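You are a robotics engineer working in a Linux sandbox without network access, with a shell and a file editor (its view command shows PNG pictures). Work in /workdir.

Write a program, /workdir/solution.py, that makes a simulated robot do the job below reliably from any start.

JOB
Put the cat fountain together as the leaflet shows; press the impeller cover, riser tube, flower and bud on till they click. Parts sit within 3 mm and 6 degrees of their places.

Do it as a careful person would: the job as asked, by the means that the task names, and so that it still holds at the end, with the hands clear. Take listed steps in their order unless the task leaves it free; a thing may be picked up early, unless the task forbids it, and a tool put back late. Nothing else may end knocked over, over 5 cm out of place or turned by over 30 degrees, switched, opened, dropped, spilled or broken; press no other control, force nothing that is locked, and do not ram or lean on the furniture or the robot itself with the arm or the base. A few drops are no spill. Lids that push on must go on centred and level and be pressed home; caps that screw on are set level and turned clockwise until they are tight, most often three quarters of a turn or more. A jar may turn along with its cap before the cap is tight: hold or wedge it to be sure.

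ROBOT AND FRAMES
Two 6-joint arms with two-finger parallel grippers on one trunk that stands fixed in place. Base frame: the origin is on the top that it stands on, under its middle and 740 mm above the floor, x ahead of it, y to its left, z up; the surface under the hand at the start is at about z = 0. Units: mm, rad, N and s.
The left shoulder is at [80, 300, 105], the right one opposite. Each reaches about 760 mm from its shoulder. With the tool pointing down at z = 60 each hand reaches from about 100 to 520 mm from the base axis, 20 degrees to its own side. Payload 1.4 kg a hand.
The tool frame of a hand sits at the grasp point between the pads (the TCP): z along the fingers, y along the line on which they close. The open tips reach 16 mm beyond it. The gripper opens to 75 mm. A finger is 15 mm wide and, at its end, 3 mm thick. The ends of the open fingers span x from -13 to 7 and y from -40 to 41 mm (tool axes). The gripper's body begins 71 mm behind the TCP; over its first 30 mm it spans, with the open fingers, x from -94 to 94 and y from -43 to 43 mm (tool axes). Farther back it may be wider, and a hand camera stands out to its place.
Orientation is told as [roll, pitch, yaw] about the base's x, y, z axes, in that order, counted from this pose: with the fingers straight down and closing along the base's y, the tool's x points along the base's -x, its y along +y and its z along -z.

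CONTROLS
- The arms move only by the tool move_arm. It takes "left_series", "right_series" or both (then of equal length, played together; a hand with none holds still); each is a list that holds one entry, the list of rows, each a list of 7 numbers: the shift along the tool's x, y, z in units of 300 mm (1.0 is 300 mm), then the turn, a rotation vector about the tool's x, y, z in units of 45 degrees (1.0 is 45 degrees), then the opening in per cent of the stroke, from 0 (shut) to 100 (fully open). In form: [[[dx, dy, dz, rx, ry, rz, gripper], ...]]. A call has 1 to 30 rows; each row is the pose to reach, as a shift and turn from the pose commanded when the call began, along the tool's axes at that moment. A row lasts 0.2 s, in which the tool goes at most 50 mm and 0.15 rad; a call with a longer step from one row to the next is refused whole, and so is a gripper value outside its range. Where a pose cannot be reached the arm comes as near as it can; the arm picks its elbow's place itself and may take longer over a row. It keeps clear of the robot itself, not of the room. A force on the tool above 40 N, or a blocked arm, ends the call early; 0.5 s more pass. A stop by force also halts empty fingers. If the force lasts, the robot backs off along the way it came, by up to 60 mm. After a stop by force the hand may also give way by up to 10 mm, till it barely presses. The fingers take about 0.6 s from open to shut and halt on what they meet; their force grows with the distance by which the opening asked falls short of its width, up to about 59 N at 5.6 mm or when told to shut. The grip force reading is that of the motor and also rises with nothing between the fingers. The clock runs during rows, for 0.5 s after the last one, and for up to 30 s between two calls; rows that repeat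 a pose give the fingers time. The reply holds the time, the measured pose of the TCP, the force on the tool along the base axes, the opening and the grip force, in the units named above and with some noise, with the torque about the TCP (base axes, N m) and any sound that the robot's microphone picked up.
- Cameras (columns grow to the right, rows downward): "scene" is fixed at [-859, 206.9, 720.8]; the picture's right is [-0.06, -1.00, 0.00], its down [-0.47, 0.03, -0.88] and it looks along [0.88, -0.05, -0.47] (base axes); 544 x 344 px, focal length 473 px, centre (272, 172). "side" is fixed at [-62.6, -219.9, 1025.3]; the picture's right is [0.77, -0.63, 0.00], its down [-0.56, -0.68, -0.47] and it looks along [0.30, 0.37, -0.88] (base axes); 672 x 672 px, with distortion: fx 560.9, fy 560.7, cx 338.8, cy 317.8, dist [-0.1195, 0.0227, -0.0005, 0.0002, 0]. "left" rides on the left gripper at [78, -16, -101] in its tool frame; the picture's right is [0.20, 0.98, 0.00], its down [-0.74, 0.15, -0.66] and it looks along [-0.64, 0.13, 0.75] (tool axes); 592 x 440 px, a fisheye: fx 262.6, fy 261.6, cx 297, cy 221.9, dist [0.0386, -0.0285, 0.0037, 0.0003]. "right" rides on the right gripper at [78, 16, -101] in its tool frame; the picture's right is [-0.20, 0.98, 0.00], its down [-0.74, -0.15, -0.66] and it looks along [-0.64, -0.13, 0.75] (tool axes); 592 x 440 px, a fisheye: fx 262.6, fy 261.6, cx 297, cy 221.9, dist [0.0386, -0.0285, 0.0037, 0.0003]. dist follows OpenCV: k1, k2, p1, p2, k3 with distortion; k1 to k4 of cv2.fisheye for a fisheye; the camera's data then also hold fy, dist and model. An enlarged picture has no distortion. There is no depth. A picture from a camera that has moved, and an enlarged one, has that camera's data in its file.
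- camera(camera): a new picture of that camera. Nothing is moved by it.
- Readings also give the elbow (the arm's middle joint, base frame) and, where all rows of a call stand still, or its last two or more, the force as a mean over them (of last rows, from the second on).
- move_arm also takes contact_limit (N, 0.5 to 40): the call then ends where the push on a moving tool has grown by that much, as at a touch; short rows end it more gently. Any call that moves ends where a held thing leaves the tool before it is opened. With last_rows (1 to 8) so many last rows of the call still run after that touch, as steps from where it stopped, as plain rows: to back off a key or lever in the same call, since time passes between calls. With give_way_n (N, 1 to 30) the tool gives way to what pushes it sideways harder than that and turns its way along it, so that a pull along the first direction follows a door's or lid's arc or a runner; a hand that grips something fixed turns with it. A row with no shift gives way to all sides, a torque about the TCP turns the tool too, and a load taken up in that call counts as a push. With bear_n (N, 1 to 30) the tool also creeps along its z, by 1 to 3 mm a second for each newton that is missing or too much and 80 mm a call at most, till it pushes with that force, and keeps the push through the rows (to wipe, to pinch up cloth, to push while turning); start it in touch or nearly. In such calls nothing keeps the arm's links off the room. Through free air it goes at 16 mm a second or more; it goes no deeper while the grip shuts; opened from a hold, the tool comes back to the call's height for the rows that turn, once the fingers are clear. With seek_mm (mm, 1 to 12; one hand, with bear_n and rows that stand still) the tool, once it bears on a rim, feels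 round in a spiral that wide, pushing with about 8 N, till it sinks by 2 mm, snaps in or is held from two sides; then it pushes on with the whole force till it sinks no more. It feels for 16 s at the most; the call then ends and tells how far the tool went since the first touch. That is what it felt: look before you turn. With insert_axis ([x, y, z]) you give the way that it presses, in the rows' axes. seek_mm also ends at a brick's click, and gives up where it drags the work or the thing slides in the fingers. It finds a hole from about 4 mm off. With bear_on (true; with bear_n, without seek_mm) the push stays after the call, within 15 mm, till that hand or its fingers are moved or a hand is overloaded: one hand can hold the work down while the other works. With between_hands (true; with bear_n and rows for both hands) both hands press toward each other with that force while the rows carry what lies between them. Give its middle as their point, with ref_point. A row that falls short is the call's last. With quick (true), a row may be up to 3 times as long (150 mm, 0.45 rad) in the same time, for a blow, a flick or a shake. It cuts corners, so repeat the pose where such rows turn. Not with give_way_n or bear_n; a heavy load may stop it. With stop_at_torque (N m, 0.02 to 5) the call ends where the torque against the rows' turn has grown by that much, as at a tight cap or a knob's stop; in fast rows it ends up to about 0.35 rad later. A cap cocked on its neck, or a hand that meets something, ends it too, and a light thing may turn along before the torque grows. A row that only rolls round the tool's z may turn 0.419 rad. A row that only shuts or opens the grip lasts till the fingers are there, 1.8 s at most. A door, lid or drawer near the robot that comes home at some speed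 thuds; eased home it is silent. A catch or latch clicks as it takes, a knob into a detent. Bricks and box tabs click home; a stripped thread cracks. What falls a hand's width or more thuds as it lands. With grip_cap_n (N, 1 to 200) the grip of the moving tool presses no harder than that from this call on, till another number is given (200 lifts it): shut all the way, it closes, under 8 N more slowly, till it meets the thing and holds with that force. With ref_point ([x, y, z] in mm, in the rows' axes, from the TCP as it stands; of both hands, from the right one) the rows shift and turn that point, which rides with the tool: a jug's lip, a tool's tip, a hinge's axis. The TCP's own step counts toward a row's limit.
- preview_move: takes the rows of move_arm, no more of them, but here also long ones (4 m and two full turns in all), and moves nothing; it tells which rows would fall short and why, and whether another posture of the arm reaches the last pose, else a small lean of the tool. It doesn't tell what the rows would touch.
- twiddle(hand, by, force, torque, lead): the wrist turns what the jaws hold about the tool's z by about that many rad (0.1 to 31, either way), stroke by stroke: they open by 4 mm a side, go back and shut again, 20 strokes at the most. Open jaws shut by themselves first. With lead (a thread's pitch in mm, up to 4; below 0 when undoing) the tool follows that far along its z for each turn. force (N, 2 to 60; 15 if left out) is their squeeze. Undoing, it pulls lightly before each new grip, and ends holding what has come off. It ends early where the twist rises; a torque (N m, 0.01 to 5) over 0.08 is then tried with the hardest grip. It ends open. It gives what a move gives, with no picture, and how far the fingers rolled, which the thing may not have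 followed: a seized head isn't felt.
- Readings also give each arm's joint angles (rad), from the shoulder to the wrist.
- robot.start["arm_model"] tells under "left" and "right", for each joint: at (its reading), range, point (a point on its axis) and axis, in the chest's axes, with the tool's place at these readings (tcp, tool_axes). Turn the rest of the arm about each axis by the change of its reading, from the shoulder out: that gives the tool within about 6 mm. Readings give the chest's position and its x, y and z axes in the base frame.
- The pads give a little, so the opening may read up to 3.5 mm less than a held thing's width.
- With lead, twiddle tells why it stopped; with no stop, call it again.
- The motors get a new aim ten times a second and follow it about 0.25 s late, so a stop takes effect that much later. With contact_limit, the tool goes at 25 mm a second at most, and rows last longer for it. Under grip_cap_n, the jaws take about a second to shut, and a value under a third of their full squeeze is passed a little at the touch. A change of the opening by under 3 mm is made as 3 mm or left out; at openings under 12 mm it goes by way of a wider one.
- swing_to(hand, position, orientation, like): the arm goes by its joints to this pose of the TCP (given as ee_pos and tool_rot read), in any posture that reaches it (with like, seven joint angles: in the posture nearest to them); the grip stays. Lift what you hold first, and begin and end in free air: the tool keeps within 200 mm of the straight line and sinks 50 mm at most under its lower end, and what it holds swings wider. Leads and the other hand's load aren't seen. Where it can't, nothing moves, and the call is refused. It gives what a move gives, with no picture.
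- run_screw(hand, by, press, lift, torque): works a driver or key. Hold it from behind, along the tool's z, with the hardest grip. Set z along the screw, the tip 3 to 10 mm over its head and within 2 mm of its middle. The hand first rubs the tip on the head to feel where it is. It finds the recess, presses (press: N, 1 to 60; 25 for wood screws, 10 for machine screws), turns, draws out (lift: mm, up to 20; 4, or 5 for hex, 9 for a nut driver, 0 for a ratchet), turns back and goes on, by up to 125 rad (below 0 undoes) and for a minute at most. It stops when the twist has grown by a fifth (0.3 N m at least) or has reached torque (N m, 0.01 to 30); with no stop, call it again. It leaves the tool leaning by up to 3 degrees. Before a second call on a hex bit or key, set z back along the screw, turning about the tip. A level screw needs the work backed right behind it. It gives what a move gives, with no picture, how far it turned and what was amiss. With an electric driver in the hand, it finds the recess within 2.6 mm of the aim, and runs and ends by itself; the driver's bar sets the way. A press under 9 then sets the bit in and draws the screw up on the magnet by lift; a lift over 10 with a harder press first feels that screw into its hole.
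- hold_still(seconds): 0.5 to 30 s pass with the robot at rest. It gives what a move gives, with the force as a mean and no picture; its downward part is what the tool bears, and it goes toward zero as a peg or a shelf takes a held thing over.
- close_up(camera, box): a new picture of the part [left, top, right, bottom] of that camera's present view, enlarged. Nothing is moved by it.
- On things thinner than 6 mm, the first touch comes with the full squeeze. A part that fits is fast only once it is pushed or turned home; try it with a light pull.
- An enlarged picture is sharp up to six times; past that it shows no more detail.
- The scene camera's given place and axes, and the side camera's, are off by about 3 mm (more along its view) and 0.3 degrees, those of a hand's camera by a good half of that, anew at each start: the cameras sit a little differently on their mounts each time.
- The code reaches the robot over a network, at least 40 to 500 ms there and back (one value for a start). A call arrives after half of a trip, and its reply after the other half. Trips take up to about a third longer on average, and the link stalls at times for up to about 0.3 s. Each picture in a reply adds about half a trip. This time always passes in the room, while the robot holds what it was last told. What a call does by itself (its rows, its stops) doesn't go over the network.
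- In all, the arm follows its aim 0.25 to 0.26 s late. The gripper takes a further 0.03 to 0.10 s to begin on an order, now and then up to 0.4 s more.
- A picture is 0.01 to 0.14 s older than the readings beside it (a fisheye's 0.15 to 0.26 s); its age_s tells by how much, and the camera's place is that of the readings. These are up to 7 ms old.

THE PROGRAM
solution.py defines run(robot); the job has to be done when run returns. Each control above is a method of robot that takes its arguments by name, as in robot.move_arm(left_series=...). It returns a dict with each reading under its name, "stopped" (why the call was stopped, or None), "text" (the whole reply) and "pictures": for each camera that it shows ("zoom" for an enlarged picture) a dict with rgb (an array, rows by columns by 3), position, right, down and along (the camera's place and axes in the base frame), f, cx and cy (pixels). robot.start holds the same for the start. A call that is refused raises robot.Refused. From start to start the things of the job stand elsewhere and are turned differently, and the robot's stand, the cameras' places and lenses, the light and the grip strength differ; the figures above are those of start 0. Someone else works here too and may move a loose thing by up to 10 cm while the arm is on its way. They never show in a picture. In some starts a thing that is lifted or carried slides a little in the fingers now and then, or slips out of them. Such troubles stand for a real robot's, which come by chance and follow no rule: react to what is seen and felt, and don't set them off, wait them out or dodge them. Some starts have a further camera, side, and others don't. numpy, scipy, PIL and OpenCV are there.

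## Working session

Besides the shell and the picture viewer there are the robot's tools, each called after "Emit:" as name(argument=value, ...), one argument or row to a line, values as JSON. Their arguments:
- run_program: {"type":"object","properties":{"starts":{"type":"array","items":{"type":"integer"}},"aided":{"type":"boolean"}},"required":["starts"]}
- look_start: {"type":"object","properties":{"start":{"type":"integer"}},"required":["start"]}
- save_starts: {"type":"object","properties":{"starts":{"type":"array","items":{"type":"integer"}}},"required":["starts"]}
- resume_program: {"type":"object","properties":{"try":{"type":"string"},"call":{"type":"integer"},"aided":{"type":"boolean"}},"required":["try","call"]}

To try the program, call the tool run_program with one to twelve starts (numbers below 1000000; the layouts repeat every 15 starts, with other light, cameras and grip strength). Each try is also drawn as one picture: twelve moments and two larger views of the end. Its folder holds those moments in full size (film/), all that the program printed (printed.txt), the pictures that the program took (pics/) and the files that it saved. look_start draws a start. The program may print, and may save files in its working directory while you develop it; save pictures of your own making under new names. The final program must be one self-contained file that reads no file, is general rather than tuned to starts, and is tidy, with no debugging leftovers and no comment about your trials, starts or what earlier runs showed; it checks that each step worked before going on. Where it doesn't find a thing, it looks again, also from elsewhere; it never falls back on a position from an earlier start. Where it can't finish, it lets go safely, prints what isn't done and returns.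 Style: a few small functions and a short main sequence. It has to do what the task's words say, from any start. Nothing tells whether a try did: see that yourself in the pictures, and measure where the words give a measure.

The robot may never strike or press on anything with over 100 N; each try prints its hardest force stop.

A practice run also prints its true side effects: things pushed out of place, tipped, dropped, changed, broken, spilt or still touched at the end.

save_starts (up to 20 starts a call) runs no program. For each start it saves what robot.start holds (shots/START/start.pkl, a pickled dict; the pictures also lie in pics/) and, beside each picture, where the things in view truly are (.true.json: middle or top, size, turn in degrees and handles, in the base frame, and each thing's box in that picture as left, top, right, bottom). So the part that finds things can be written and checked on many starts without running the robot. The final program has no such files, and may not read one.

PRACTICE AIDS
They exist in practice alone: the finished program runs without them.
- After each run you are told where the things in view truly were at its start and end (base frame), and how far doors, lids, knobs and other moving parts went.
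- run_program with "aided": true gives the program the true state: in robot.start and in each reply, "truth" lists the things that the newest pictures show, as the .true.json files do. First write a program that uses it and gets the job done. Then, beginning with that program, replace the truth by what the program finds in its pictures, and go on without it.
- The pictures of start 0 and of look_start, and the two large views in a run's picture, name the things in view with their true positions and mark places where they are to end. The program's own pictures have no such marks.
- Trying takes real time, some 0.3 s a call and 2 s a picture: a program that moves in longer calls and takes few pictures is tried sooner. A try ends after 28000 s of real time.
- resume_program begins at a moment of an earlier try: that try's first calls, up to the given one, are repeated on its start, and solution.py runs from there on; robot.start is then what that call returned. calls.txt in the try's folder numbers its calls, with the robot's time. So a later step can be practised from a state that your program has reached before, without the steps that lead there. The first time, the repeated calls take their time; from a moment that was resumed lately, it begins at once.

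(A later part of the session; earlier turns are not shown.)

```bash
cd /workdir && cat src/g_act.py
```

```text
# ---------------------------------------------------------------- the work

SURE = 0.42                                            # share of its edges that shows where a part truly is
TRIES = 8
SPIRAL = [place(*(0.85 * k ** 0.5 * place(yaw=2.4 * k)[:3, 0]), 0.0015 * k * (-1) ** k) for k in (0, 0, *range(2, 13))]


class Job:
    """The two arms and what they know of the things on the table."""

    def __init__(self, robot):
        self.arms = [Arm(robot, name) for name in ('left', 'right')]
        self.things = [Part('trunk', place(), TRUNK)] + [Part('foot', arm.foot, FOOT) for arm in self.arms]
        self.basin, self.seated, self.unseated = Part('basin', place()), [], []
        self.lost, self.table, self.sightings = None, None, 0
        for arm, arm.other in (self.arms, self.arms[::-1]):
            arm.swing(arm.q + [0, -0.15, -0.05, 0, 0, 0])
            self.park(arm, [PARK * arm.mirror])

    def loose(self, kind=None):
        return [thing for thing in self.things if thing.kind in LOOKS and kind in (None, thing.kind) and thing not in self.seated]

    def park(self, arm, path=None):
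        if abs(arm.q - PARK * arm.mirror).max() > 0.05:
            arm.follow(path or sum(route(arm, arm.hand(arm.links(PARK * arm.mirror)), self.things), []))
        balls = arm.hand_balls(75)
        arm.parked = np.vstack([np.c_[apply(arm.hand(), balls[:, :3]), balls[:, 3]], arm.arm_balls(arm.q)])

    def tour(self, arm):
        """Pictures from all round the table."""
        views, arm.grip = [], 75
        for q in SURVEY:
            arm.follow([q * arm.mirror])
            views.append(arm.look())
        self.park(arm, [PARK * arm.mirror])
        arm.wood = wood_tint(views)
        return views

    def missing(self, thing, views):
        """Whether the views show the thing's place without it."""
        inside = self.seated if thing is self.basin else []
        twin, others = thing.joined(inside), [other for other in self.things if other not in (thing, *inside)]
        if thing.kind == 'leaflet' or sum(len(edges_in(view, twin, [twin] + others)[0]) for view in views) < 0.1 * len(thing.outline[0]):
            return False
        return fit(twin, views, others, *twin.doubt(3)) < 0.8 * SURE

    def seek(self, kind, chart, angles):
        """Finds a thing of this kind, or None. The basin takes along what is in it."""
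        if kind != 'basin':
            return find(Part(kind, place()), chart, self.things, angles)
        whole = find(self.basin.joined(self.seated), chart, [t for t in self.things if t not in self.seated], inside=self.seated)
        if whole:
            self.shift_fountain(whole.pose @ inv(self.basin.pose))
            self.sightings = 0
        return whole and self.basin

    def survey(self):
        """Looks the table over, and finds what is not known yet or no longer where it was."""
        views, first = [view for arm in self.arms if not arm.load for view in self.tour(arm)], self.table is None
        if first:
            calibrate(self.arms, views)
        chart, loads = Chart(views), [arm.load for arm in self.arms]
        gone = [thing for thing in self.loose() if thing not in loads and self.missing(thing, best_views(thing, views, self.things, 3))]
        doubted = {thing.kind: thing for thing in self.loose() if thing is self.lost and thing not in gone}
        self.things = [thing for thing in self.things if thing not in (self.lost, *gone)]
        self.table, self.lost = chart.spots() if first else self.table, None
        for kind in LOOKS:
            angles = sorted({0, 0 if first else TIPPED.get(kind, 0)})
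            for _ in range(1 + (kind == 'filter') - sum(thing.kind == kind for thing in self.things + self.unseated)):
                self.things += filter(None, [self.seek(kind, chart, angles) or doubted.pop(kind, None)])
                note('found', kind, self.things[-1].kind == kind and np.r_[self.things[-1].middle(), lean_of(self.things[-1].pose)])

    def shift_fountain(self, move):
        for part in (self.basin, *self.seated, *self.unseated):
            part.pose = move @ part.pose

    def travel(self, arm, goal):
        """Goes over everything to above the goal, sees that nothing there has been moved, and goes down to it."""
        self.park(arm.other)
        over, down = route(arm, goal, self.things)
        arm.follow(over)
        view = arm.look()
        for thing in self.loose():
            if thing is not arm.load and norm((thing.pose - goal)[:2, 3]) < thing.radius + 120 and self.missing(thing, [view]):
                self.expect(arm, thing, 4)
        arm.follow(down or [arm.q])

    def locate(self, arm, part, far, lean=0.4, sure=SURE):
        """Measures the part's pose anew, if it shows. What is put together moves as one, and soon its heading is settled."""
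        inside = self.seated if part is self.basin else []
        twin, view = part.joined(inside), arm.look(part.middle(), part.radius + 3 * far)
        twin.pose = place(*part.pose[:3, 3], yaw_of(part.pose)) if lean_of(part.pose) < 2 else part.pose
        others = [thing for thing in self.things if thing not in (part, *inside)]
        spin = 1.5 if part in self.seated else 0.02 if part is self.basin and self.sightings >= 3 else None
        share = fit(twin, [view], others, *twin.doubt(far, lean, spin), SEARCHES)
        if share < sure or part in self.seated and norm(twin.middle() - part.middle()) > far + 1.5:
            return False
        if part in (self.basin, *self.seated):
            self.shift_fountain(twin.pose @ inv(part.pose) if part is self.basin else pose(twin.middle() - part.middle()))
        part.pose, self.sightings = twin.pose, self.sightings + (part is self.basin)
        return True

    def expect(self, arm, part, far):
        """Measures the part's pose anew; it has to be about where it was."""
        if not self.locate(arm, part, far):
            self.lost = self.basin if part in self.seated else part
            if part in self.seated:
                self.check_pump(arm)
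            elif part.kind in TIPPED:
                self.check_lie(arm, part)
            raise Trouble('the %s is not where it was' % part.kind)

    def check_lie(self, arm, part):
        """From afar a toppled part looks much like an upright one. It is not lost if it shows here lying in some other way."""
        view, others = arm.look(part.middle(), part.radius + 18), [thing for thing in self.things if thing is not part]
        lies = [place(), *(place(yaw=k * np.pi / 8) @ part.resting(TIPPED[part.kind]) for k in range(16))]
        twin = max((part.at(place(*part.middle()[:2]) @ T) for T in lies), key=lambda twin: fit(twin, [view], others, *twin.doubt(6)))
        if fit(twin, [view], others, *twin.doubt(3), SEARCHES) > 0.55:
            part.pose, self.lost = twin.pose, None

    def check_pump(self, arm):
        """If the pump shows lifted out of its frame, it counts as a loose part again, with all that is on it."""
        pump, others = self.seated[0], [thing for thing in self.things if thing not in self.seated]
        whole = pump.joined(self.seated[1:]).at(pump.pose @ place(z=6))
        share = fit(whole, [arm.look(whole.middle(), whole.radius + 25)], others, (5, 5, 3, 6, 5, 5), whole.pose, SEARCHES[:1] * 8)
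        if share > 0.6 and (whole.pose - pump.pose)[2, 3] > 3:
            self.things, self.unseated, self.seated, self.lost = others + [whole], self.seated, [], None

    def drag(self, arm, part):
        """Pinches a far part, or presses on it with shut fingers, draws it nearer and lets it go."""
        way, pull = plan_drag(arm, part, self.things) or (None, None)
        if not way:
            raise Trouble('there is no way to draw the %s nearer' % part.kind)
        note('way', lean_of(way[0][0]), pull)
        planned, (first, arm.grip), (last, wide) = part.middle(), way[0], way[-1]
        self.travel(arm, hover(arm, pose(20 * unit(pull)) @ first, 15))
        for k, (hand, opening) in enumerate(way[:-1]):
            if k < 2:
                self.expect(arm, part, 4 - 2 * k)
            if opening != arm.grip:
                arm.fingers(opening)
            goal = pose(part.middle() - planned) @ hand
            arm.follow(arm.line(goal, 1.5))
            if part.kind != 'sleeve' and (k < 2 or part.kind not in ('flower', 'filter')):
                arm.nudge(goal, -16 * UP, 1)
            note('entry', (arm.hand() - goal)[:3, 3])
        arm.fingers(0, grip_cap_n=20 if part.kind in WEIGHTS else 8)
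        note('pinched', arm.opening)
        part.pose = pose(pull) @ part.pose
        (first, last), lift = pose(part.middle() - planned) @ [first, last], (wide > 0) * UP
        arm.follow(arm.lines([pose(6 * unit(pull) + 12 * lift) @ goal, pose(9 * lift) @ last, last], 4))
        note('dragged', arm.opening, (arm.hand() - last)[:3, 3])
        arm.fingers(wide)
        arm.follow(arm.lines([last, first, pose(18 * unit(pull) + 2 * UP) @ first], 3))
        self.expect(arm, part, 8)

    def put_aside(self, part):
        every = all_grasps(self.arms, part)
        ways = options(every, part, part.pose, 30, self.things)
        if not ways:
            raise Trouble('no hand reaches the %s' % part.kind)
        _, k = cheapest(every, ways, ways, 1)
        self.pick(part, every[k], ways[k][1])
        self.unload()

    def draw_in(self, due):
        """Draws all far parts nearer, before the growing fountain stands in the way. A part that hinders this is put aside."""
        parts = sorted((thing for thing in self.loose() if thing.kind in HOLDS), key=lambda thing: remoteness(self.arms, thing))
        for part in [part for part in parts if too_far(self.arms, part, self.things, part is due)]:
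            beside = [other for other in parts if 0 < norm(other.middle() - part.middle()) < 230 + other.radius]
            for obstacle, arm in itertools.product([None, *beside], self.arms):
                if plan_drag(arm, part, [thing for thing in self.things if thing is not obstacle]):
                    note('== drag', part.kind, arm.name, obstacle and obstacle.kind)
                    if obstacle:
                        self.put_aside(obstacle)
                    self.drag(arm, part)
                    break

    def pick(self, part, grasp, hand):
        arm, planned = grasp.arm, part.pose

        def goal():
            return (part.pose if part.kind in TURNS else unspun(part.pose, planned)) @ inv(planned) @ hand

        arm.grip = gap(grasp)
        self.travel(arm, hover(arm, hand, max(part.top() + 30 - hand[2, 3], 35)))
        self.expect(arm, part, 4)
        arm.follow(arm.line(place(z=2) @ goal(), 6))
        self.locate(arm, part, 1.5)
        arm.nudge(goal(), -8 * UP, 0.8)
        note('at', twist(inv(goal()) @ arm.hand())[:3])
        self.take(part, grasp)
        arm.follow(arm.line(hover(arm, arm.hand(), 30), 6))

    def take(self, part, grasp):
        """Shuts the fingers on the part."""
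        arm = grasp.arm
        arm.fingers(0, grip_cap_n=grasp.force)
        note('gripped', arm.opening)
        if not 0.6 * grasp.width < arm.opening < grasp.width + 6:
            raise Trouble('the fingers did not get hold of the %s' % part.kind)
        arm.load, arm.grasp, arm.held = part, grasp, gripped(inv(arm.hand()) @ part.pose, grasp)

    def check_load(self, arm):
        """Measures how the part lies in the fingers, if it shows."""
        part = arm.load
        view = arm.look(part.middle(), part.radius + 8)
        if part.kind == 'sleeve':
            jaws = arm.hand() @ place(y=arm.held[1, 3])
            view.pose = jaws @ np.diag([1, arm.grasp.width / (arm.opening + 0.8), 1, 1]) @ inv(jaws) @ view.pose
        fits = []
        for spread, handicap in ((1.5, 1, 1.5, 0.5, 2.5, 2), 0), ((3, 1, 3, 1, 6, 7), 0.1 if part.kind == 'sleeve' else 0.06):
            twin, others = part.at(part.pose), [thing for thing in self.things if thing is not part]
            fits.append((fit(twin, [view], others, spread, arm.hand() @ place(z=-8), SEARCHES) - handicap, twin.pose))
        share, T = max(fits, key=lambda found: found[0])
        note('held', twist(inv(arm.hand()) @ T @ inv(arm.held)) * [1, 1, 1, 57, 57, 57])
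        if share > SURE:
            part.pose, arm.held = T, inv(arm.hand()) @ T
        return share > SURE

    def let_go(self, arm, opening):
        arm.rest()
        arm.load = None
        arm.fingers(opening)

    def rise(self, arm, level):
        arm.follow(column(arm, arm.hand(), arm.hand_balls(arm.grip), level + 15) or [arm.q])

    def sink(self, arm, goal, force, enough=-2.5):
        """Lowers the hand till the load meets something or is low enough. Returns how far above the goal it then is."""
        for _ in range(30):
            before = (arm.hand() - goal)[2, 3]
            if before < enough:
                break
            arm.follow(arm.line(place(z=max(before - 6, enough - 2)) @ goal, 1.6), force)
            note('  sink', (arm.hand() - goal)[:3, 3], np.array(arm.reply[arm.name + '_ft_force']), arm.clicked or '')
            if before - (arm.hand() - goal)[2, 3] < 0.8:
                break
        return (arm.hand() - goal)[2, 3]

    def set_down(self, arm, spot):
        part, hand = arm.load, best_turn(arm.grasp, arm.load, spot, 30, self.things)[1]
        if hand is None:
            raise Trouble('there is no room to put the %s down' % part.kind)
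        self.travel(arm, hover(arm, hand, 30))
        self.check_load(arm)
        spot = unspun(spot, hand @ arm.held)
        if lean_of(inv(hand) @ arm.holding(spot)) < 12 and arm.solve(arm.holding(place(z=4) @ spot)) is not None:
            hand = arm.holding(spot)
        arm.follow(arm.line(place(z=4) @ hand, 6))
        self.sink(arm, hand, 0.5)
        self.let_go(arm, gap(arm.grasp))
        self.rise(arm, part.top())
        part.pose = spot if lean_of(spot) > 25 else place(*part.pose[:2, 3], 0, yaw_of(part.pose))

    def cross(self, arm, goal, host):
        """Brings the load from the lookout to above the goal, high enough to pass over its host."""
        high = hover(arm, goal, 28)
        for _ in range(5):
            if leeway(arm, arm.hand(), high, host) > 8:
                return arm.follow(arm.line(high, 8))
            arm.follow(arm.line(hover(arm, arm.hand(), 10), 4))
        raise Trouble('the %s hangs too low to pass over the %s' % (arm.load.kind, host.kind))

    def slide(self, arm, seat, height):
        """Levels the load and brings it to this height over its seat, rocking it where it binds. Returns whether it got there."""
        for size in (0, 0.03, 0.045, 0.06):
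            start = (arm.load.pose - seat)[2, 3]
            rocks = [pose((start + s * (height - start)) * UP, size * np.sin(np.pi * s) * place(yaw=19 * s)[:3, 0])
                     for s in np.linspace(0, 1, 28 if size else 2)]
            arm.follow(arm.lines([arm.holding(seat @ rock) for rock in rocks], 5 if size else 2))
            note('  slide', size, start, (arm.load.pose - seat)[:3, 3], lean_of(arm.load.pose))
            if abs((arm.load.pose - seat)[2, 3] - height) < 4:
                return True
        return False

    def let_slide(self, arm, step, seat):
        """Lets a load that binds on its host slide down by itself, and follows it with the open fingers."""
        if (arm.load.pose - seat)[2, 3] > step.gates[0] - 4:
            raise Trouble('the %s is held up by something' % arm.load.kind)
        self.let_go(arm, gap(arm.grasp))
        self.sink(arm, arm.holding(seat), 0.5, 4)

    def thread(self, arm, mouth, depth):
        """Brings the load past a rim that it meets at this pose, trying one offset after the other. Returns how it went aside."""
        part, bias = arm.load, np.zeros(3)
        twisted = 0.006 if part.kind in TURNS else 0.1
        for offset in SPIRAL:
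            aside = pose(bias) @ mouth @ offset @ inv(mouth)
            goal, tip = arm.holding(aside @ mouth), arm.held[:3, 3]
            arm.nudge(goal, tip, 0.3, twisted, 3)
            for size in (0, 5, 9):
                before = (arm.hand() - goal)[2, 3] if size else -1
                arm.stir(goal, tip, size, twisted)
                note('  dip', offset[:2, 3], size, (part.pose - mouth)[:3, 3], lean_of(part.pose), np.array(arm.reply[arm.name + '_ft_force']))
                if (arm.hand() - goal)[2, 3] < before - 0.7 and self.sink(arm, goal, 2, -depth) < -depth:
                    return aside
            self.check_load(arm)
            if lean_of(arm.grasp.pose @ arm.held) > 16:
                break
            bias, height = misjudged(arm, mouth) / 2, (part.pose - mouth)[2, 3]
            if height < -depth:
                return aside
            arm.follow(arm.line(arm.holding(place(z=max(height, 0) + 5) @ mouth), 2))
        raise Trouble('the %s does not go into its place' % part.kind)

    def slip_on(self, arm, mouth):
        """The sleeve fits only once it has sprung back. It feels for the mouth, and then drops between the barely opened fingers."""
        arm.nudge(arm.holding(mouth), arm.held[:3, 3], 0.6, spare=3)
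        self.sink(arm, arm.holding(mouth), 0.5)
        self.check_load(arm)
        note('  touch', (arm.load.pose - mouth)[:3, 3], lean_of(arm.load.pose))
        goal, tip = arm.holding(pose(0.8 * misjudged(arm, mouth)) @ mouth), arm.held[:3, 3]
        arm.follow(arm.line(place(z=3) @ goal, 1.5))
        arm.nudge(goal, tip, 0.25, spare=1)
        note('  over', (arm.load.pose - mouth)[:3, 3], lean_of(arm.load.pose))
        self.let_go(arm, 46)
        arm.stir(goal, tip, 0)

    def press(self, arm, goal):
        """Presses ever harder till the part clicks."""
        for force in (14, 21, 27, 32):
            if not arm.clicked:
                with contextlib.suppress(Trouble):
                    arm.follow(arm.line(place(z=(arm.hand() - goal)[2, 3] - 2) @ goal, 1.5), force)
                    note('  press', force, twist(inv(goal) @ arm.hand()) * [1, 1, 1, 57, 57, 57], np.array(arm.reply[arm.name + '_ft_force']), arm.clicked or '')
        if not arm.clicked:
            raise Trouble('there was no click')

    def work_in(self, arm, step, host, seat):
        """Brings the load past the gates that are still ahead of it, and home. seat gives its pose for a height."""
        arm.clicked = False
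        for gate in [gate for gate in step.gates if gate < (arm.load.pose - seat(0))[2, 3] + 12] or step.gates[-1:]:
            if not self.slide(arm, seat(0), gate + 4):
                return self.let_slide(arm, step, seat(0))
            self.check_load(arm)
            if host.kind != 'tube':
                self.locate(arm, host, 0.7)
            if step.kind == 'sleeve':
                return self.slip_on(arm, seat(gate))
            aside = self.thread(arm, seat(gate), min(5, 0.6 * gate))
        self.sink(arm, arm.holding(aside @ seat(0)), 2)
        if step.clicks:
            self.press(arm, arm.holding(aside @ seat(0)))

    def leave_seated(self, arm, step, host, seat):
        """Works the load in and lets it go. If it does not sit well, it is gripped again."""
        part = arm.load
        for _ in range(1 if part.kind == 'sleeve' else 3):
            self.work_in(arm, step, host, seat)
            self.let_go(arm, gap(arm.grasp))
            released = arm.hand()
            if self.sits(arm, part, seat(0)) or step.clicks:
                return
            self.take_back(arm, part, released)
        raise Trouble('the %s does not sit in its place' % part.kind)

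    def insert(self, arm, step, host):
        part = arm.load
        hand = best_turn(arm.grasp, part, host.pose @ pose(step.seat), step.gates[0] + 16, self.things)[1]
        if hand is None:
            raise Trouble('the %s arm does not reach the place of the %s' % (arm.name, part.kind))
        yaw = yaw_of(inv(host.pose) @ hand @ arm.held)

        def seat(height):
            return host.pose @ place(z=height) @ place(*step.seat, np.pi * round(yaw / np.pi) if part.kind in TURNS else yaw)

        entry = arm.holding(seat(step.gates[0]))
        self.travel(arm, lookout(arm, entry, host, self.things) if host.kind == 'tube' else hover(arm, entry, 40))
        if not self.check_load(arm) or lean_of(arm.grasp.pose @ arm.held) > 9:
            raise Trouble('the %s has shifted in the fingers' % part.kind)
        self.expect(arm, host, 2.5 if host is not self.basin and self.locate(arm, self.basin, 4) else 4)
        if host.kind == 'tube':
            self.cross(arm, arm.holding(seat(step.gates[0])), host)
        arm.follow(arm.line(hover(arm, arm.holding(seat(step.gates[0])), 16), 12))
        try:
            self.leave_seated(arm, step, host, seat)
        except Trouble:
            if arm.load:
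                self.slide(arm, seat(0), step.gates[0] + 8)
            raise
        part.pose = seat(0) if part.kind in TURNS else unspun(seat(0), part.pose)
        fitted, self.unseated = self.unseated or [part], []
        self.things, self.seated = [thing for thing in self.things if thing is not part] + fitted, self.seated + fitted

    def sits(self, arm, part, seat):
        """Whether the part shows at its seat, before or after the hand has risen from it."""
        part.pose = seat if part.kind in TURNS else unspun(seat, part.pose)
        found = self.locate(arm, part, 2, 1.5, 0.53)
        self.rise(arm, max(part.top(), self.basin.top()))
        found = found or self.locate(arm, part, 2, 1.5, 0.53)
        off = inv(seat) @ part.pose
        note('off', twist(off) * [1, 1, 1, 57, 57, 57])
        straight = lean_of(off) < min(130 / part.radius, 4) and (part.kind not in TURNS or abs(yaw_of(off)) < 0.07)
        return found and straight and norm(off[:3, 3]) < 4

    def take_back(self, arm, part, hand):
        """Grips the part again where it was let go; a sleeve that has tipped lies wider and lower."""
        if part.kind == 'sleeve':
            arm.grip, hand = 75, place(z=-5) @ hand
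        arm.follow(arm.line(hand, 5))
        arm.nudge(hand, -8 * UP, 0.8)
        part.pose = arm.hand() @ arm.held
        self.take(part, arm.grasp)
        self.check_load(arm)

    def fit_next(self):
        """Does the next step of the leaflet."""
        step = STEPS[len(self.seated)]
        part = min(self.loose(step.kind), key=lambda thing: remoteness(self.arms, thing), default=None)
        host = next(thing for thing in (self.basin, *self.seated) if thing.kind == step.host)
        if not part or self.basin not in self.things:
            raise Trouble('the %s is not to be seen' % ('basin' if part else step.kind))
        self.draw_in(part)
        if host.kind == 'tube':
            host.pose = unspun(host.pose, self.basin.pose)
        for _ in range(6):
            self.lost = part
            if lean_of(part.pose) > 25:
                grasp, hand, stop = plan_righting(self.arms, part, self.things, self.table)
            else:
                grasp, hand, stop = plan_carry(self.arms, part, host.pose @ pose(step.seat), step.gates[0] + 24, self.things, self.table)
            note('==', part.kind, grasp.arm.name, lean_of(grasp.pose), stop is not None and stop[:2, 3])
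            self.pick(part, grasp, hand)
            self.lost = None
            if stop is None:
                return self.insert(grasp.arm, step, host)
            self.set_down(grasp.arm, stop)
        raise Trouble('the %s does not come within reach of its place' % part.kind)

    def retreat(self):
        """Draws the hands back."""
        for arm in self.arms:
            if not arm.load and not arm.grip:
                arm.fingers(min(arm.opening + 18, 75))
            arm.failures.append(arm.hand())
            self.park(arm)
            arm.swing(arm.q)

    def unload(self):
        """Puts down what is still held, well away from where the basin was if that is not to be seen."""
        table = self.table[norm(self.table - self.basin.middle(), axis=1) > 270 * (self.basin not in self.things)]
        for arm in self.arms:
            for spot in free_spots(arm.load, self.things, table, np.array([300, 100 * arm.side, 0])) if arm.load else ():
                if best_turn(arm.grasp, arm.load, spot, 30, self.things)[0] < 15:
                    return self.set_down(arm, spot)


def unspun(T, like):
    """The pose turned about its own z till it is most like the other."""
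    return T @ place(yaw=-yaw_of(inv(like) @ T))


def gripped(held, grasp):
    """Where a part comes to lie in the hand as the fingers centre it."""
    held = pose(turn=np.arcsin(held[1, 2]) * unit(np.cross([0, 1, 0], held[:3, 2]))) @ held
    held[1, 3] = inv(grasp.pose)[1, 3]
    return held


def misjudged(arm, mouth):
    """How far along its line of sight the camera has misplaced the load, given that this rests on the mouth."""
    ray = (arm.load.pose - arm.hand() @ arm.mount)[:3, 3]
    return ray / ray[2] * np.clip((arm.load.pose - mouth)[2, 3], -2, 2)


def attempt(robot, *actions):
    """Whether the actions all went through."""
    try:
        for action in actions:
            action()
    except (Trouble, robot.Refused, ValueError) as trouble:
        print('Setback:', trouble)
        return False
    return True


def run(robot):
    job = Job(robot)
    afresh = job.retreat, job.survey, job.unload, job.fit_next
    while len(job.seated) < len(STEPS):
        if not (job.seated and attempt(robot, job.fit_next) or any(attempt(robot, *afresh) for _ in range(TRIES))):
            print('Not in place:', ', '.join(step.kind for step in STEPS[len(job.seated):]))
            break
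    any(attempt(robot, job.unload, job.retreat) for _ in range(TRIES))


def note(*words):
    pass
```

```bash
cd /workdir && cat src/e_plan.py
```

```text
# ---------------------------------------------------------------- planning

# Where a part is gripped: the spot (x, y, height of the fingertips), the width there, the force, the headings that fit.
# A rough hold serves only to fetch the part from afar.
Hold = collections.namedtuple('Hold', 'spot width force headings rough', defaults=((0,), False))
HOLDS = {
    'pump': [Hold((0, 0, 13), 42, 40, (0, 180)), Hold((9, 0, 13), 42, 40, (180,)), Hold((21, 0, 31.5), 12, 55, range(0, 360, 30), True),
             Hold((21, 0, 70), 18, 55, range(0, 360, 30))],
    'impeller': [Hold((0, 0, 17), 19.5, 25)],
    'cover': [Hold((0, 0, 5), 32, 50)],
    'sleeve': [Hold((0, 0, 7), 47, 5)],
    'tube': [Hold((0, 0, 34), 18, 55)],
    'deck': [Hold((0, 0, 9.5), 32, 55, range(0, 180, 15))],
    'filter': [Hold((0, 0, 8), 49, 25)],
    'dish': [Hold((0, 0, 11.5), 32, 55, range(0, 180, 15))],
    'flower': [Hold((0, 0, 20), 12, 55)],
    'bud': [Hold((0, 0, 2.5), 23, 50)],
}
Grasp = collections.namedtuple('Grasp', 'arm pose width force rough cost aside', defaults=(0,))


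def grasps(arm, part):
    """The ways to hold the part, with the hand's pose in the part's frame.

    A toppled part is taken by the very tips. Close to the arm's foot the hand leans far inward and stands aside,
    so that one finger sweeps the part to the other.
    """
    toppled = lean_of(part.pose) > 25
    tilts = (-53, -46, -39, -32, -20, 0, 20, 32, 39, 46, 53, *range(70, 291, 20)) if toppled else \
        (0, 6, 12, 18, 24, 32, 40, 46, 49, 51, 52, 53, -10, -20, -30, INWARD)
    for spot, width, force, headings, rough in (hold for hold in HOLDS[part.kind] if hold.spot[2] < part.height):
        for heading, tilt in itertools.product(headings, tilts):
            t = np.radians(tilt)
            rise, back = (3, 13) if toppled else (8 * np.cos(t) + 6 * abs(np.sin(t)), 8)
            G = place(*spot, np.radians(heading)) @ pose((3, 0, rise + 1.6) if tilt == INWARD else rise * UP, (0, -t, 0))
            for aside in (34.5 - width / 2, width / 2 - 34.5) if tilt == INWARD else [0]:
                yield Grasp(arm, G @ place(z=back), width, force, rough or abs(tilt) > 32,
                            0 if toppled else (tilt / 15) ** 2 + 4 * rough, aside)


def all_grasps(arms, part):
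    return dict(enumerate(grasp for arm in arms for grasp in grasps(arm, part)))


def gap(grasp):
    return min(grasp.width + 18 + 2 * abs(grasp.aside), 75)


def crowding(arm, q, T, balls, things):
    """How near the arm comes to the things and the table with its hand at T; infinite if it touches."""
    hand, (shoulder, links) = np.c_[apply(T, balls[:, :3]), balls[:, 3]], np.split(arm.arm_balls(q), [3])
    own, other = np.vstack([hand, links]), arm.other.parked
    room = np.minimum(distance(things, own[:, :3], 70), own[:, 2])
    room = np.minimum(room, (cdist(own[:, :3], other[:, :3]) - other[:, 3] - 15).min(1))
    room[:len(hand)] = np.minimum(room[:len(hand)], cdist(hand[:, :3], links[:3, :3]).min(1) - 45)
    room -= own[:, 3]
    at_shoulder = distance([thing for thing in things if thing.kind != 'foot'], shoulder[:, :3]).min() - 46.5
    if min(room.min(), at_shoulder) < 0:
        return np.inf
    return 12 * np.exp(-(room + 14 * (norm(own[:, :3] - T[:3, 3], axis=1) < 45)).min() / 7) + 5 * np.exp(-at_shoulder / 1.5)


def strain(q):
    """How near a posture lies to the ends of the wrist's travel and of the arm's reach."""
    return (q[5] / 1.8) ** 4 + q[4] ** 2 + 4 * np.exp((q[3] - LIMITS[1, 3]) / 0.08) + 30 * np.exp((STRAIGHT - q[2]) / 0.15)


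def hidden(part, eye, things):
    """From 0 to 1, how much one of the large things comes between the part and the eye."""
    return 1 - max(distance([thing for thing in things if thing.radius > 60], np.linspace(part.middle(), eye, 40)[8:], 12).min(), 0) / 12


def raised(arm, T, height):
    """The pose that far above T. Close to the arm's foot it also lies farther out, clear of the upper arm."""
    out = (T - arm.foot)[:3, 3] * [1, 1, 0]
    return pose(height * (UP + 0.7 * unit(out) * (norm(out) < 125))) @ T


def best_turn(grasp, part, T, lift, things):
    """The best of the hand's poses that hold the part at T, as (cost, pose); it has to be free to rise by lift."""
    arm, best, balls, count = grasp.arm, (np.inf, None), grasp.arm.hand_balls(gap(grasp)), TURNS.get(part.kind, 24)
    others, aside, part = [thing for thing in things if thing is not part], place(y=grasp.aside * (T is part.pose)), part.at(T)
    for k in range(count):
        hand = T @ place(yaw=2 * np.pi * k / count) @ grasp.pose @ aside
        cost = 5 * sum(norm((hand - failed)[:3, 3]) < 60 and norm((hand - failed)[:3, :3]) < 0.7 for failed in arm.failures)
        for P, worth in (raised(arm, hand, lift), 15), (hand, 6):
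            q = arm.solve(P, 0.045)
            cost += np.inf if q is None else strain(q)
            if cost < best[0]:
                cost += crowding(arm, q, P, balls, [*others, part]) + worth * hidden(part, (P @ arm.mount)[:3, 3], others)
        if cost < best[0] and arm.allows(q, gap(grasp)):
            best = cost, hand
    return best


def options(candidates, part, T, lift, things):
    """Those of the numbered grasps that work at T, each with its cost and the hand's pose."""
    found = {k: best_turn(grasp, part, T, lift, things) for k, grasp in candidates.items()}
    return {k: way for k, way in found.items() if way[1] is not None}


def hover(arm, T, height):
    """The pose that far above T, or as far above as the arm gets."""
    return next((P for P in (raised(arm, T, z) for z in np.arange(height, 0, -2)) if arm.solve(P, 0.01) is not None), T)


def column(arm, T, balls, level):
    """Postures that raise the hand from T till all of it is above the level, leaning outward where it has to."""
    path = []
    for _ in range(60):
        if (apply(T, balls[:, :3])[:, 2] - balls[:, 3]).min() > level:
            break
        q = arm.solve(raised(arm, T, 15))
        if q is None:
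            T = pose(T[:3, 3], 0.04 * unit(np.cross((T - arm.foot)[:3, 3], UP))) @ pose(-T[:3, 3]) @ T
        else:
            T, path = raised(arm, T, 15), path + [q]
    return path


def route(arm, goal, things):
    """Postures that lead up and over everything, and those that then lead down to the goal."""
    balls, rng = arm.hand_balls(max(arm.grip, arm.opening)), np.random.default_rng(0)
    if arm.load:
        points = apply(arm.held, arm.load.outline[0][::1 + len(arm.load.outline[0]) // 150])
        balls, things = np.vstack([balls, np.c_[points, 0 * points[:, 0]]]), [thing for thing in things if thing is not arm.load]

    def crowd(q):
        return crowding(arm, q, arm.hand(arm.links(q)), balls, things)

    def climb(T):
        path = column(arm, T, balls, max(thing.top() for thing in things if thing.height < 100) + 25)
        return [q for k, q in itertools.takewhile(lambda step: step[0] < 2 or crowd(step[1]) < np.inf, enumerate(path))]

    if arm.solve(goal, 0) is None:
        raise Trouble('the %s arm does not reach' % arm.name)
    up, down = [arm.q] + climb(arm.hand()), climb(goal)[::-1] + [arm.solve(goal, 0)]
    a, b = up[-1], down[0]
    ends = [(q, min(crowd(q), 12)) for q in (a, b)]
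    for attempt in range(400):
        pull, scatter = rng.random() * min(attempt / 8, 1) * np.array([0, 1, 1, 1, 1, 0]), min(attempt / 200, 0.5)
        stops = [a, *(q + pull * (PARK - q) + scatter * rng.normal(size=6) for q in (0.85 * a + 0.15 * b, 0.15 * a + 0.85 * b)), b]
        stops[1:3] = np.clip(stops[1:3], LIMITS[0] + 0.03, LIMITS[1] - 0.03)
        path = [q for u, v in zip(stops, stops[1:]) for q in between(u, v, 0.6)]
        if all(crowd(q) <= max(0.5 + attempt / 100, *(1.2 * c for end, c in ends if norm(q - end) < 0.25), 0) for q in path[:-1]):
            return up[1:] + path, down[1:]
    raise Trouble('the %s arm finds no free way' % arm.name)


def free_spots(part, things, table, near):
    """Upright poses on the table with room for the part, the roomy ones near the given point first."""
    size = part.radius if lean_of(part.pose) > 25 else norm(part.outline[0][:, :2], axis=1).max()
    room = distance([thing for thing in things if thing is not part], table + 5 * UP, size + 50) - size
    order = np.argsort(norm(table - near, axis=1) - 6 * room)
    taken = []
    for point in table[order][room[order] > 15]:
        if all(norm(point - other) > 45 for other in taken):
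            taken.append(point)
            yield from (place(*point, yaw_of(part.pose) + turn) for turn in (0, 1, -1, 2, -2)[:5 if part.kind in TURNS else 1])


def cheapest(every, here, there, weight):
    """The cost and the number of the best grasp that works both here and there."""
    return min([(here[k][0] + there[k][0] + weight * every[k].cost, k) for k in here if k in there], default=(np.inf, None))


def plan_carry(arms, part, seat, lift, things, table):
    """The next carry on an upright part's way to its seat: the grasp, the hand's pose, and a stop on the table if one is needed."""
    every = all_grasps(arms, part)
    first = options(every, part, part.pose, 30, things)
    last = options({k: grasp for k, grasp in every.items() if not grasp.rough}, part, seat, lift, things)
    if not first or not last:
        raise Trouble('no hand reaches the %s' % (part.kind if last else 'place of the ' + part.kind))
    ranks = [sorted((way[0] + weight * every[k].cost, k) for k, way in ways.items())[:10] for ways, weight in ((first, 1), (last, 3))]
    (cost, choice), stop = cheapest(every, first, last, 3), None
    for count, spot in enumerate(free_spots(part, things, table, 0.7 * seat[:3, 3] + 0.3 * part.pose[:3, 3])):
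        if cost < DETOUR + ranks[0][0][0] + ranks[1][0][0] + 1 + count / 3:
            break
        there = options({k: every[k] for _, k in ranks[0] + ranks[1]}, part, spot, 30, things)
        (to, k), (on, _) = cheapest(every, first, there, 1), cheapest(every, there, last, 3)
        if DETOUR + to + on < cost:
            cost, choice, stop = DETOUR + to + on, k, spot
    if choice is None:
        raise Trouble('there is no way to bring the %s to its place' % part.kind)
    return every[choice], first[choice][1], stop


def plan_righting(arms, part, things, table):
    """A carry that stands a toppled part up, or nearly so, or else lays it down where it can be stood up."""
    every = all_grasps(arms, part)
    first = options(every, part, part.pose, 30, things)
    steep = {k: grasp for k, grasp in every.items() if lean_of(grasp.pose) < (54 if grasp.pose[0, 2] < 0 else 25)}
    spots = list(itertools.islice(free_spots(part, things, table, part.middle() * [0, 0.5, 0] + [380, 0, 0]), 12))
    found = []
    for angle, turn, extra in [(0, 0, 0), *((20, turn, 10) for turn in range(6) if part.height < 25),
                               *((TIPPED.get(part.kind, 0), turn, 25) for turn in range(6))]:
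        for spot in spots if all(way[0] > extra + 10 for way in found) else ():
            stop = spot @ place(yaw=turn) @ part.resting(angle)
            cost, k = cheapest(every, first, options({k: every[k] for k in first}, part, stop, 30, things), 0)
            if k is not None:
                onward = [way[0] for way in options(steep, part, stop, 30, things).values()] if angle > 25 else [0]
                found += [(cost + extra + more, k, stop) for more in onward]
    if not found:
        raise Trouble('there is no way to stand the %s up' % part.kind)
    _, k, stop = min(found, key=lambda way: way[0])
    return every[k], first[k][1], stop


def far_holds(part):
    """Ways to pinch a far part with the hand rolled so that its camera clears the table, each with its cost.

    A way lists the hand's poses and openings up to the pinch, and last those for letting go. They are told from the table
    under the part's middle, with x ahead. The flower is taken by a petal, the sleeve by its near wall.
    On a filter the shut fingers only press, at its far edge if they get there.
    """
    edge = part.kind if part.kind in ('flower', 'sleeve', 'filter') and lean_of(part.pose) < 25 else None
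    width, top = min(hold.width for hold in HOLDS[part.kind]) + 10, np.ptp(part.points()[:, 2])
    for tilt, roll, side in grid((56, 60, 63, 66, 72, 80), [1.57] if edge else (0.35, 0.6, 0.75, 0.9, 1.2), (1, -1)):
        x, z = 30 if tilt < 66 else -8, 17 * np.sin(np.radians(tilt))
        tips = {'flower': [(-38, z + 2, 28), (-31, z + 1.4, 28), (-16, z - 3, 28), (-16, z, 28)],
                'sleeve': [(-30, 21, 21), (-14.5, 19, 21), (-14.5, 9, 21), (-33, 10, 21), (-26.5, 7, 11), (-28, 9, 30)],
                'filter': [(x - 10, 34, 0), (x - 4, 26, 0), (x, 7, 0), (x, 7, 0)],
                None: [(-4, 1.7 * top, width), (-2, 1.4 * top, width), (4, 0.55 * top, width), (4, 0.55 * top, width)]}[edge]
        tilts = np.radians([tilt] * (len(tips) - 1) + [52 if edge == 'sleeve' else tilt])
        way = [(pose((x, 0, z), (0, -t, 0)) @ place(z=16, yaw=roll * side), opening) for (x, z, opening), t in zip(tips, tilts)]
        yield way, 4 * roll + {'flower': abs(tilt - 66) / 7, None: max(tilt - 66, 0) / 3}.get(edge, tilt - 56)


def plan_drag(arm, part, things):
    """How to draw a part nearer that is too far off to be grasped: the hand's way and the pull; None if it cannot be done."""
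    x, y, _ = part.middle() - arm.base[:3, 3]
    ahead = place(*part.middle()[:2], part.points()[:, 2].min(), np.arctan2(y, x))
    others, best = [thing for thing in things if thing is not part], (np.inf, None)
    for way, extra in far_holds(part):
        for heading, bearing, end in grid((0, -0.3, 0.3), (0, -0.5, 0.5), (-60, -20)):
            hands, balls = [ahead @ place(yaw=heading) @ hand for hand, _ in way], arm.hand_balls(way[0][1])
            pull = (ahead @ place(yaw=bearing))[:3, 0] * (end + min(REACH - np.hypot(x, y), 0)) / np.cos(bearing)
            cost = np.inf if any(arm.solve(hand, 0) is None for hand in hands) else extra + 2 * abs(heading) + 2 * abs(bearing) + end / 10
            for shift in (pose(share * pull + (5 - ahead[2, 3]) * UP) for share in np.linspace(0, 1, 5) if cost < best[0]):
                hand, room = shift @ hands[2], distance(others, apply(shift, part.points())).min()
                q = arm.solve(hand) if room > 8 else None
                cost += np.inf if q is None else (strain(q) + crowding(arm, q, hand, balls, others) + 100 / room) / 3
            if cost < best[0]:
                best = cost, ([(hand, opening) for hand, (_, opening) in zip(hands, way)], pull)
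    return best[1]


def remoteness(arms, part):
    return min(norm(part.middle() - arm.base[:3, 3]) for arm in arms)


def too_far(arms, part, things, due):
    """Whether the part lies beyond the arms' grasp. If it is due to be taken, what stands in the way counts too."""
    away = remoteness(arms, part)
    return away > REACH or due and away > REACH / 2 and not options(all_grasps(arms, part), part, part.pose, 30, things)


def leeway(arm, start, goal, host):
    """How near the load comes to the host on the hand's straight way from the start to the goal."""
    return min(distance([arm.load.at(arm.hand(arm.links(q)) @ arm.held)], host.points()).min() for q in arm.line(goal, 6, start))


def lookout(arm, goal, host, things):
    """A pose near the goal from which the load does not hide the top of its host. Leaning outward, the hand gets higher."""
    balls, others = arm.hand_balls(arm.opening), [thing for thing in things if thing is not arm.load]
    mouth = apply(host.pose, host.height * UP) + 12 * unit(grid((-1, 0, 1), (-1, 0, 1), [0])) + UP
    outward, high = unit(np.cross((goal - arm.foot)[:3, 3], UP)), hover(arm, goal, 28)
    moves = grid(*[np.arange(-165, 166, 15)] * 2, (18, 28, 45), (0, 0.12, 0.24))
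    for *shift, lean in sorted(moves, key=lambda v: norm(v[:2]) + 2 * abs(v[2] - 28) + 400 * v[3]):
        T = pose(goal[:3, 3] + shift, lean * outward) @ pose(-goal[:3, 3]) @ goal
        q, load, seen = arm.solve(T), arm.load.at(T @ arm.held), apply(inv(T @ arm.mount), mouth)
        if (q is not None and apply(inv(T), mouth)[:, 0].max() < 0 and framed(arm.lens(), seen, 15).all()
                and in_sight([load], mouth, (T @ arm.mount)[:3, 3]).all() and distance(others, load.points()).min() > 10
                and crowding(arm, q, T, balls, others) < 4 and leeway(arm, T, high, host) > 11):
            return T
    return hover(arm, goal, 40)


REACH = 675                                            # mm from its foot up to which an arm grasps what is on the table
INWARD = -38                                           # degrees, the farthest that a hand leans toward its own foot
DETOUR = 8
PARK = np.array([0.6, -0.4, 0.15, -0.15, 0, 0])
SURVEY = [(0, -0.1, -0.2, -0.15, 0, 0), (0.6, -0.47, 0.28, -0.31, 0.1, -1.1), (0.16, -0.33, -0.27, -0.12, 0.17, -1.9),
          (-0.76, -0.2, 0.25, -0.2, 0.67, -1.9), (-0.6, -0.2, 0, -0.15, -0.3, -0.3), (-0.34, -0.26, 0.07, -0.23, 0.26, 1.2),
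          (0.6, -0.3, 0.2, -0.2, -0.6, 1.85), (-0.55, 0.5, -1.08, -0.12, 0.21, 1.9), (-0.83, -0.06, 0, -0.3, -0.27, 1.85),
          (-0.89, -0.03, 0.06, -0.28, 0.37, 1.6)]
# gates: the heights over its seat at which a part has to get past a rim.
Step = collections.namedtuple('Step', 'kind host seat gates clicks', defaults=(False,))
STEPS = [Step('pump', 'basin', (-21, 0, 8), [8]), Step('impeller', 'pump', (-15, 0, 19), [16.5]),
         Step('cover', 'pump', (-15, 0, 30), [17, 5.5], True), Step('sleeve', 'cover', (0, 0, 0), [20.8]),
         Step('tube', 'pump', (21, 0, 30), [14], True), Step('deck', 'tube', (0, 0, 28), [62, 30, 8]),
         Step('filter', 'deck', (-54, 0, 4), [5]), Step('filter', 'deck', (54, 0, 4), [5]),
         Step('dish', 'tube', (0, 0, 52), [36, 6]), Step('flower', 'tube', (0, 0, 82), [12.5], True),
         Step('bud', 'flower', (0, 0, 22), [7.5], True)]
TRUNK = disc(50, 0, 70) + disc(34, 70, 600)
FOOT = slab(76, 204, 0, 0, 22) + disc(55, 22, 150)
```

```bash
cd /workdir && cat t59.py; echo ------; cat t60.py; echo ------; cat probe.py; echo -----; cat exps.py; echo -----; cat sol_dev.py; echo ----; cat harness.py
```

```text
from rs import *
import time,os
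run='076_start222'
if not os.path.exists('a222.pkl'):
    A=setup(run);V=views(run,A,1,62);print(len(V),calibrate(list(A.values()),V))
    C=Chart(V);T=[Part('trunk',place(),TRUNK)]+[Part('foot',a.foot,FOOT) for a in A.values()]
    for k in LOOKS:
        for _ in range(1+(k=='filter')):T+=filter(None,[find(Part(k,place()),C,T)])
    pickle.dump((A,T,C.spots()),open('a222.pkl','wb'))
A,T,table=pickle.load(open('a222.pkl','rb'));S=[];B=[t for t in T if t.kind=='basin'][0]
for st in STEPS[:8]:
    p=next(t for t in T if t.kind==st.kind and t not in S);p.pose=next(h for h in(B,*S) if h.kind==st.host).pose@pose(st.seat);S.append(p)
T=[t for t in T if t.kind!='dish'];F.note=print
if __name__=='__main__':
  for lo in (728,774):
    V=views(run,A,lo,lo+60);C=Chart(V);t=time.time();m=Part('dish',place())
    for P in C.leanings(m,T):
        p=m.at(P);vs=best_views(p,V,T,4);a=p.middle(),round(lean_of(P)),round(57.3*yaw_of(P));q=fit(p,vs,T,(6,6,5,4,4,4),P,SEARCHES[:2])
        print(*a,'->',round(q,2),p.middle(),round(lean_of(p.pose),1),round(57.3*yaw_of(p.pose)),round(time.time()-t))
------
from t59 import *
import m as M
V=views(run,A,728,790);C=Chart(V);m=Part('dish',place())
P=C.leanings(m,T)[0];Q=P@place(yaw=-np.pi/2);Q[:3,3]+=np.array([366,123,59])-m.at(Q).middle()
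p=m.at(Q);vs=best_views(p,V,T,4)
for s in (1,.4):print(fit(p,vs,T,s*np.array((6,6,5,4,4,4)),p.pose,SEARCHES[:2]),p.middle(),lean_of(p.pose),57.3*yaw_of(p.pose),p.points()[:,2].min())
pickle.dump(p.pose,open('d222.pkl','wb'))
face, half = grid(*[np.linspace(-1, 1, 7)] * 2, [0]), m.outline[0].max(0);edge = face[abs(face).max(1) == 1]
for X in (P,p.pose):
    a=C.strangeness(apply(X,face*(half-10)+6*UP),T);b=C.strangeness(apply(X,edge*(half+12)+6*UP),T);c=C.strangeness(apply(X,edge*(half-20)+28*UP),T)
    print((a.reshape(7,7)*9).astype(int),(b*9).astype(int),a.mean(),b.mean(),c.mean())
M.montage([dev.overlay(v,[p]+T,only=[p],gamma=.8) for v in vs],'v/a.png',2,.9)
------
import sys,pickle;sys.path.insert(0,'/workdir')
import rs,fountain as F
from fountain import *
class W:
    def __init__(s,r,st):s.r,s.start=r,st
    def __getattr__(s,n):return getattr(s.r,n)
def run(robot):
    mode=open('/workdir/mode.txt').read().strip()
    A=pickle.load(open('/workdir/a205.pkl','rb'));arm=A['left'];arm.robot=W(robot,arm.robot.start);arm.read(robot.start);arm.grip=0
    def show(tag,*w):
        r=robot.camera(camera='left')
        print(tag,*w[:1],arm.opening,[(t['centre'],t['foot_top_z']) for t in r['truth'] if t['name'][-4:] in(('dish','tube') if robot.start['time_s']>999 else ('pout',))])
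    if robot.start['time_s']<999:
        cap,up,step=eval(mode);arm.grip=28
        goal=place(z=-3)@arm.hand();arm.swing(arm.calm(arm.q));pull=np.array([-141,-29.5,0]);last=pose(pull+3*UP)@goal
        arm.fingers(0,grip_cap_n=cap);show('pinch')
        attempt(robot,lambda:arm.follow(arm.lines([pose(6*unit(pull)+up*UP)@goal,pose((up-3)*UP)@last,last],step)));show('end')
        return
    T=arm.hand();mid=apply(T,np.array([0,0,-8.]))
    arm.load=Part('dish',place(*mid[:2],mid[2]-20,np.radians(36)));arm.held=inv(T)@arm.load.pose;arm.grasp=Grasp(arm,inv(arm.held),32,55,0,0)
    job=Job.__new__(Job);job.arms=list(A.values());job.things=[arm.load];job.sightings=9;job.unseated=[]
    arm.swing(arm.calm(arm.q));job.check_load(arm);job.check_load(arm);arm.grasp=Grasp(arm,inv(arm.held),32,55,0,0)
    S=place(*arm.load.pose[:2,3],arm.load.pose[2,3]-29,yaw_of(arm.load.pose))
    job.basin=Part('basin',S@place(z=-90));tube=Part('tube',S@place(z=-52));job.seated=[tube];job.things+=[job.basin,tube]
    F.note=lambda tag,*w:tag in('  slide','  dip','off','held') and show(tag,*w)
    print(attempt(robot,lambda:job.leave_seated(arm,STEPS[8]._replace(gates=[62,6]),tube,lambda h:S@place(z=h))))
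-----
"""dev only: provoked troubles"""
import os,numpy as np,fountain as F,harness as H
from fountain import *
def install(job):
    N=int(os.getcwd().split('start')[-1]);X=eval(open('/workdir/exp.txt').read()).get(N,'');done=set();slide=Job.slide;nxt=Job.fit_next
    def once(c):
        if c in X and c not in done:done.add(c);H.note('EXP',c);return True
    def slide2(s,arm,seat,h):
        on=arm.load.kind=='deck' and h==34
        if on and once('t'):
            z=(arm.load.pose-seat)[2,3];R=pose(turn=.06*place(yaw=N*2.4)[:3,0])
            arm.follow(arm.lines([arm.holding(seat@place(z=k)@R) for k in(z,h)],2));H.note('tilted',(arm.load.pose-seat)[:3,3],lean_of(arm.load.pose))
        if on and once('L') or arm.load.kind=='dish' and h==10 and once('M'):return False
        ok=slide(s,arm,seat,h)
        if on and once('w'):raise Trouble('provoked')
        if on and once('s'):slide(s,arm,seat,72);raise Trouble('provoked')
        return ok
    def nxt2(s):
        if X.startswith('far'):
            f=max(s.loose('filter'),key=lambda t:remoteness(s.arms,t));a=s.arms[1];pd=F.plan_drag
            fh=F.far_holds
            for t in eval(X[3:]):
                F.far_holds=lambda p:[(w,c+5*abs(lean_of(w[0][0])-t)) for w,c in fh(p)];H.note('EXP',t)
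                def pd2(*w):
                    r=pd(*w);return r and (r[0],45*unit(r[1]))
                F.plan_drag=pd2
                try:s.drag(a,f)
                except Trouble as e:H.note('TROUBLE',e);s.retreat();s.survey();f=max(s.loose('filter'),key=lambda t:t.pose[1,3])
            s.seated=[0]*12;return
        if len(s.seated)==3 and once('c') or len(s.seated)==5 and once('u'):
            p=s.seated[-1];a=next(a for a in s.arms if abs(a.q-PARK*a.mirror).max()>.1);T=best_turn(a.grasp,p,p.pose.copy(),20,s.things)[1]
            s.travel(a,hover(a,T,40));a.follow(a.line(T,5));a.fingers(0,grip_cap_n=50)
            a.follow(a.lines([place(z=16)@T,place(5,5,16)@T,place(5,5,9)@T],2));a.fingers(gap(a.grasp));s.rise(a,150)
        nxt(s)
    thread=Job.thread
    def thread2(s,arm,mouth,depth):
        k=arm.load.kind;last=depth<5
        if last and once({'pump':'P','deck':'D','filter':'F','dish':'H'}.get(k,'?')):
            aside=place(*(3.2*place(yaw=N*2.4+len(done))[:2,0]));arm.nudge(arm.holding(aside@mouth),arm.held[:3,3],.3,.006,3);return aside
        return thread(s,arm,mouth,depth)
    Job.thread=thread2;Job.slide=slide2;Job.fit_next=nxt2
-----
import sys
sys.path.insert(0,'/workdir')
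from fountain import *
import harness as H, traceback
def run(robot):
    robot,job=H.begin(robot,open('/workdir/ck.txt').read().strip())
    job=job or Job(robot);most,tries=map(int,open('/workdir/upto.txt').read().split())
    import exps;exps.install(job)
    def nxt():H.save(job);job.fit_next()
    def back():
        if job.table is not None:H.save(job)
        job.retreat()
    afresh=back,job.survey,job.unload,nxt
    while len(job.seated)<most:
        if not (job.table is not None and attempt(robot,nxt) or any(attempt(robot,*afresh) for _ in range(tries))):break
    else:
        if most==len(job.seated)==11:attempt(robot,job.unload,job.retreat)
    print('END',len(job.seated))
----
"""dev harness: logging, checkpoints, overlays"""
import sys,os,pickle,time,traceback,cv2,numpy as np,dev,fountain as F
S={}
def note(*w): print(S['r'].n,*[round(float(x),2) if isinstance(x,(float,np.floating)) else x for x in w])
def tr(kind,near):
    ts=[t for n,ts in S['r'].truth.items() for t in ts if dev.NAMES.get(n)==kind]
    return min(ts,key=lambda t:np.linalg.norm(near-t['centre'])) if ts else None
def patch():
    F.note=note;fit=F.fit
    def fit2(part,views,parts,spread,*a,**k):
        if views[0].lens.get('model')=='fisheye':
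            q=fit(part,views,parts,spread,*a,**k)
            if spread[0]==3 and q<.5:note('  check',part.kind,q,len(views))
            return q
        b=part.pose;q=fit(part,views,parts,spread,*a,**k);t=tr(part.kind,part.middle())
        note('  fit',part.kind,q,'moved',F.twist(F.inv(b)@part.pose)*[1,1,1,57,57,57],*(('err',part.middle()-t['centre'],'true',t['centre'],t['tilt']) if t else ()))
        v=views[-1];pickle.dump(dict(n=S['r'].n,kind=part.kind,q=q,pose=part.pose,before=b,spread=spread,cam=v.pose,clear=np.packbits(v.clear),lens=dev.pack({'pictures':{0:v.lens}}),truth=t,held=spread[1]==1 and spread[0]>1,opening=v.opening,hand=v.arm.hand(),others=[(p.kind,p.pose) for p in parts if p is not part and p.kind in F.SHAPES]),open('fits.pkl','ab'))
        cv2.imwrite('f%03d_%s.jpg'%(S['r'].n,part.kind),dev.overlay(views[-1],[part]+[p for p in parts if p is not part],only=[part],gamma=.7));return q
    F.fit=fit2
class P(pickle.Pickler):
    def persistent_id(s,o): return 'r' if o is S['r'] else None
class U(pickle.Unpickler):
    def persistent_load(s,i): return S['r']
def save(job):
    with open('ck%03d.pkl'%S['r'].n,'wb') as f:P(f).dump((job,S['r'].n,S['r'].truth,dev.pack(S['r'].start)))
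def begin(robot,ck=None):
    sys.stdout=open('out.txt','w',buffering=1);np.set_printoptions(precision=1);S['r']=r=dev.Logged(robot);patch()
    if robot.start['time_s']>0:
        C=[U(open('/workdir/runs/'+c,'rb')).load() for c in ck.split()]
        job,r.n,r.truth,st=min(C,key=lambda c:sum(np.linalg.norm(np.subtract(a.reply[a.name+'_ee_pos'],robot.start[a.name+'_ee_pos'])) for a in c[0].arms));r.start=dev.unpack(st)
        job.sightings=getattr(job,'sightings',3*bool(job.seated))
        for a in job.arms:
            a.failures=getattr(a,'failures',[])
            if (a.lead[1]-a.lead[0]).mean()>.015:a.lead,a.kick=np.zeros((2,6)),F.KICK
        for p in job.things:
            if p.kind in F.SHAPES:p.__init__(p.kind,p.pose)
        return r,job
    return r,None
def truth_parts(r):
    return [F.Part(dev.NAMES[n],dev.tpose(t),F.LEAFLET if n=='leaflet' else None) for n,ts in r.truth.items() for t in ts]
```

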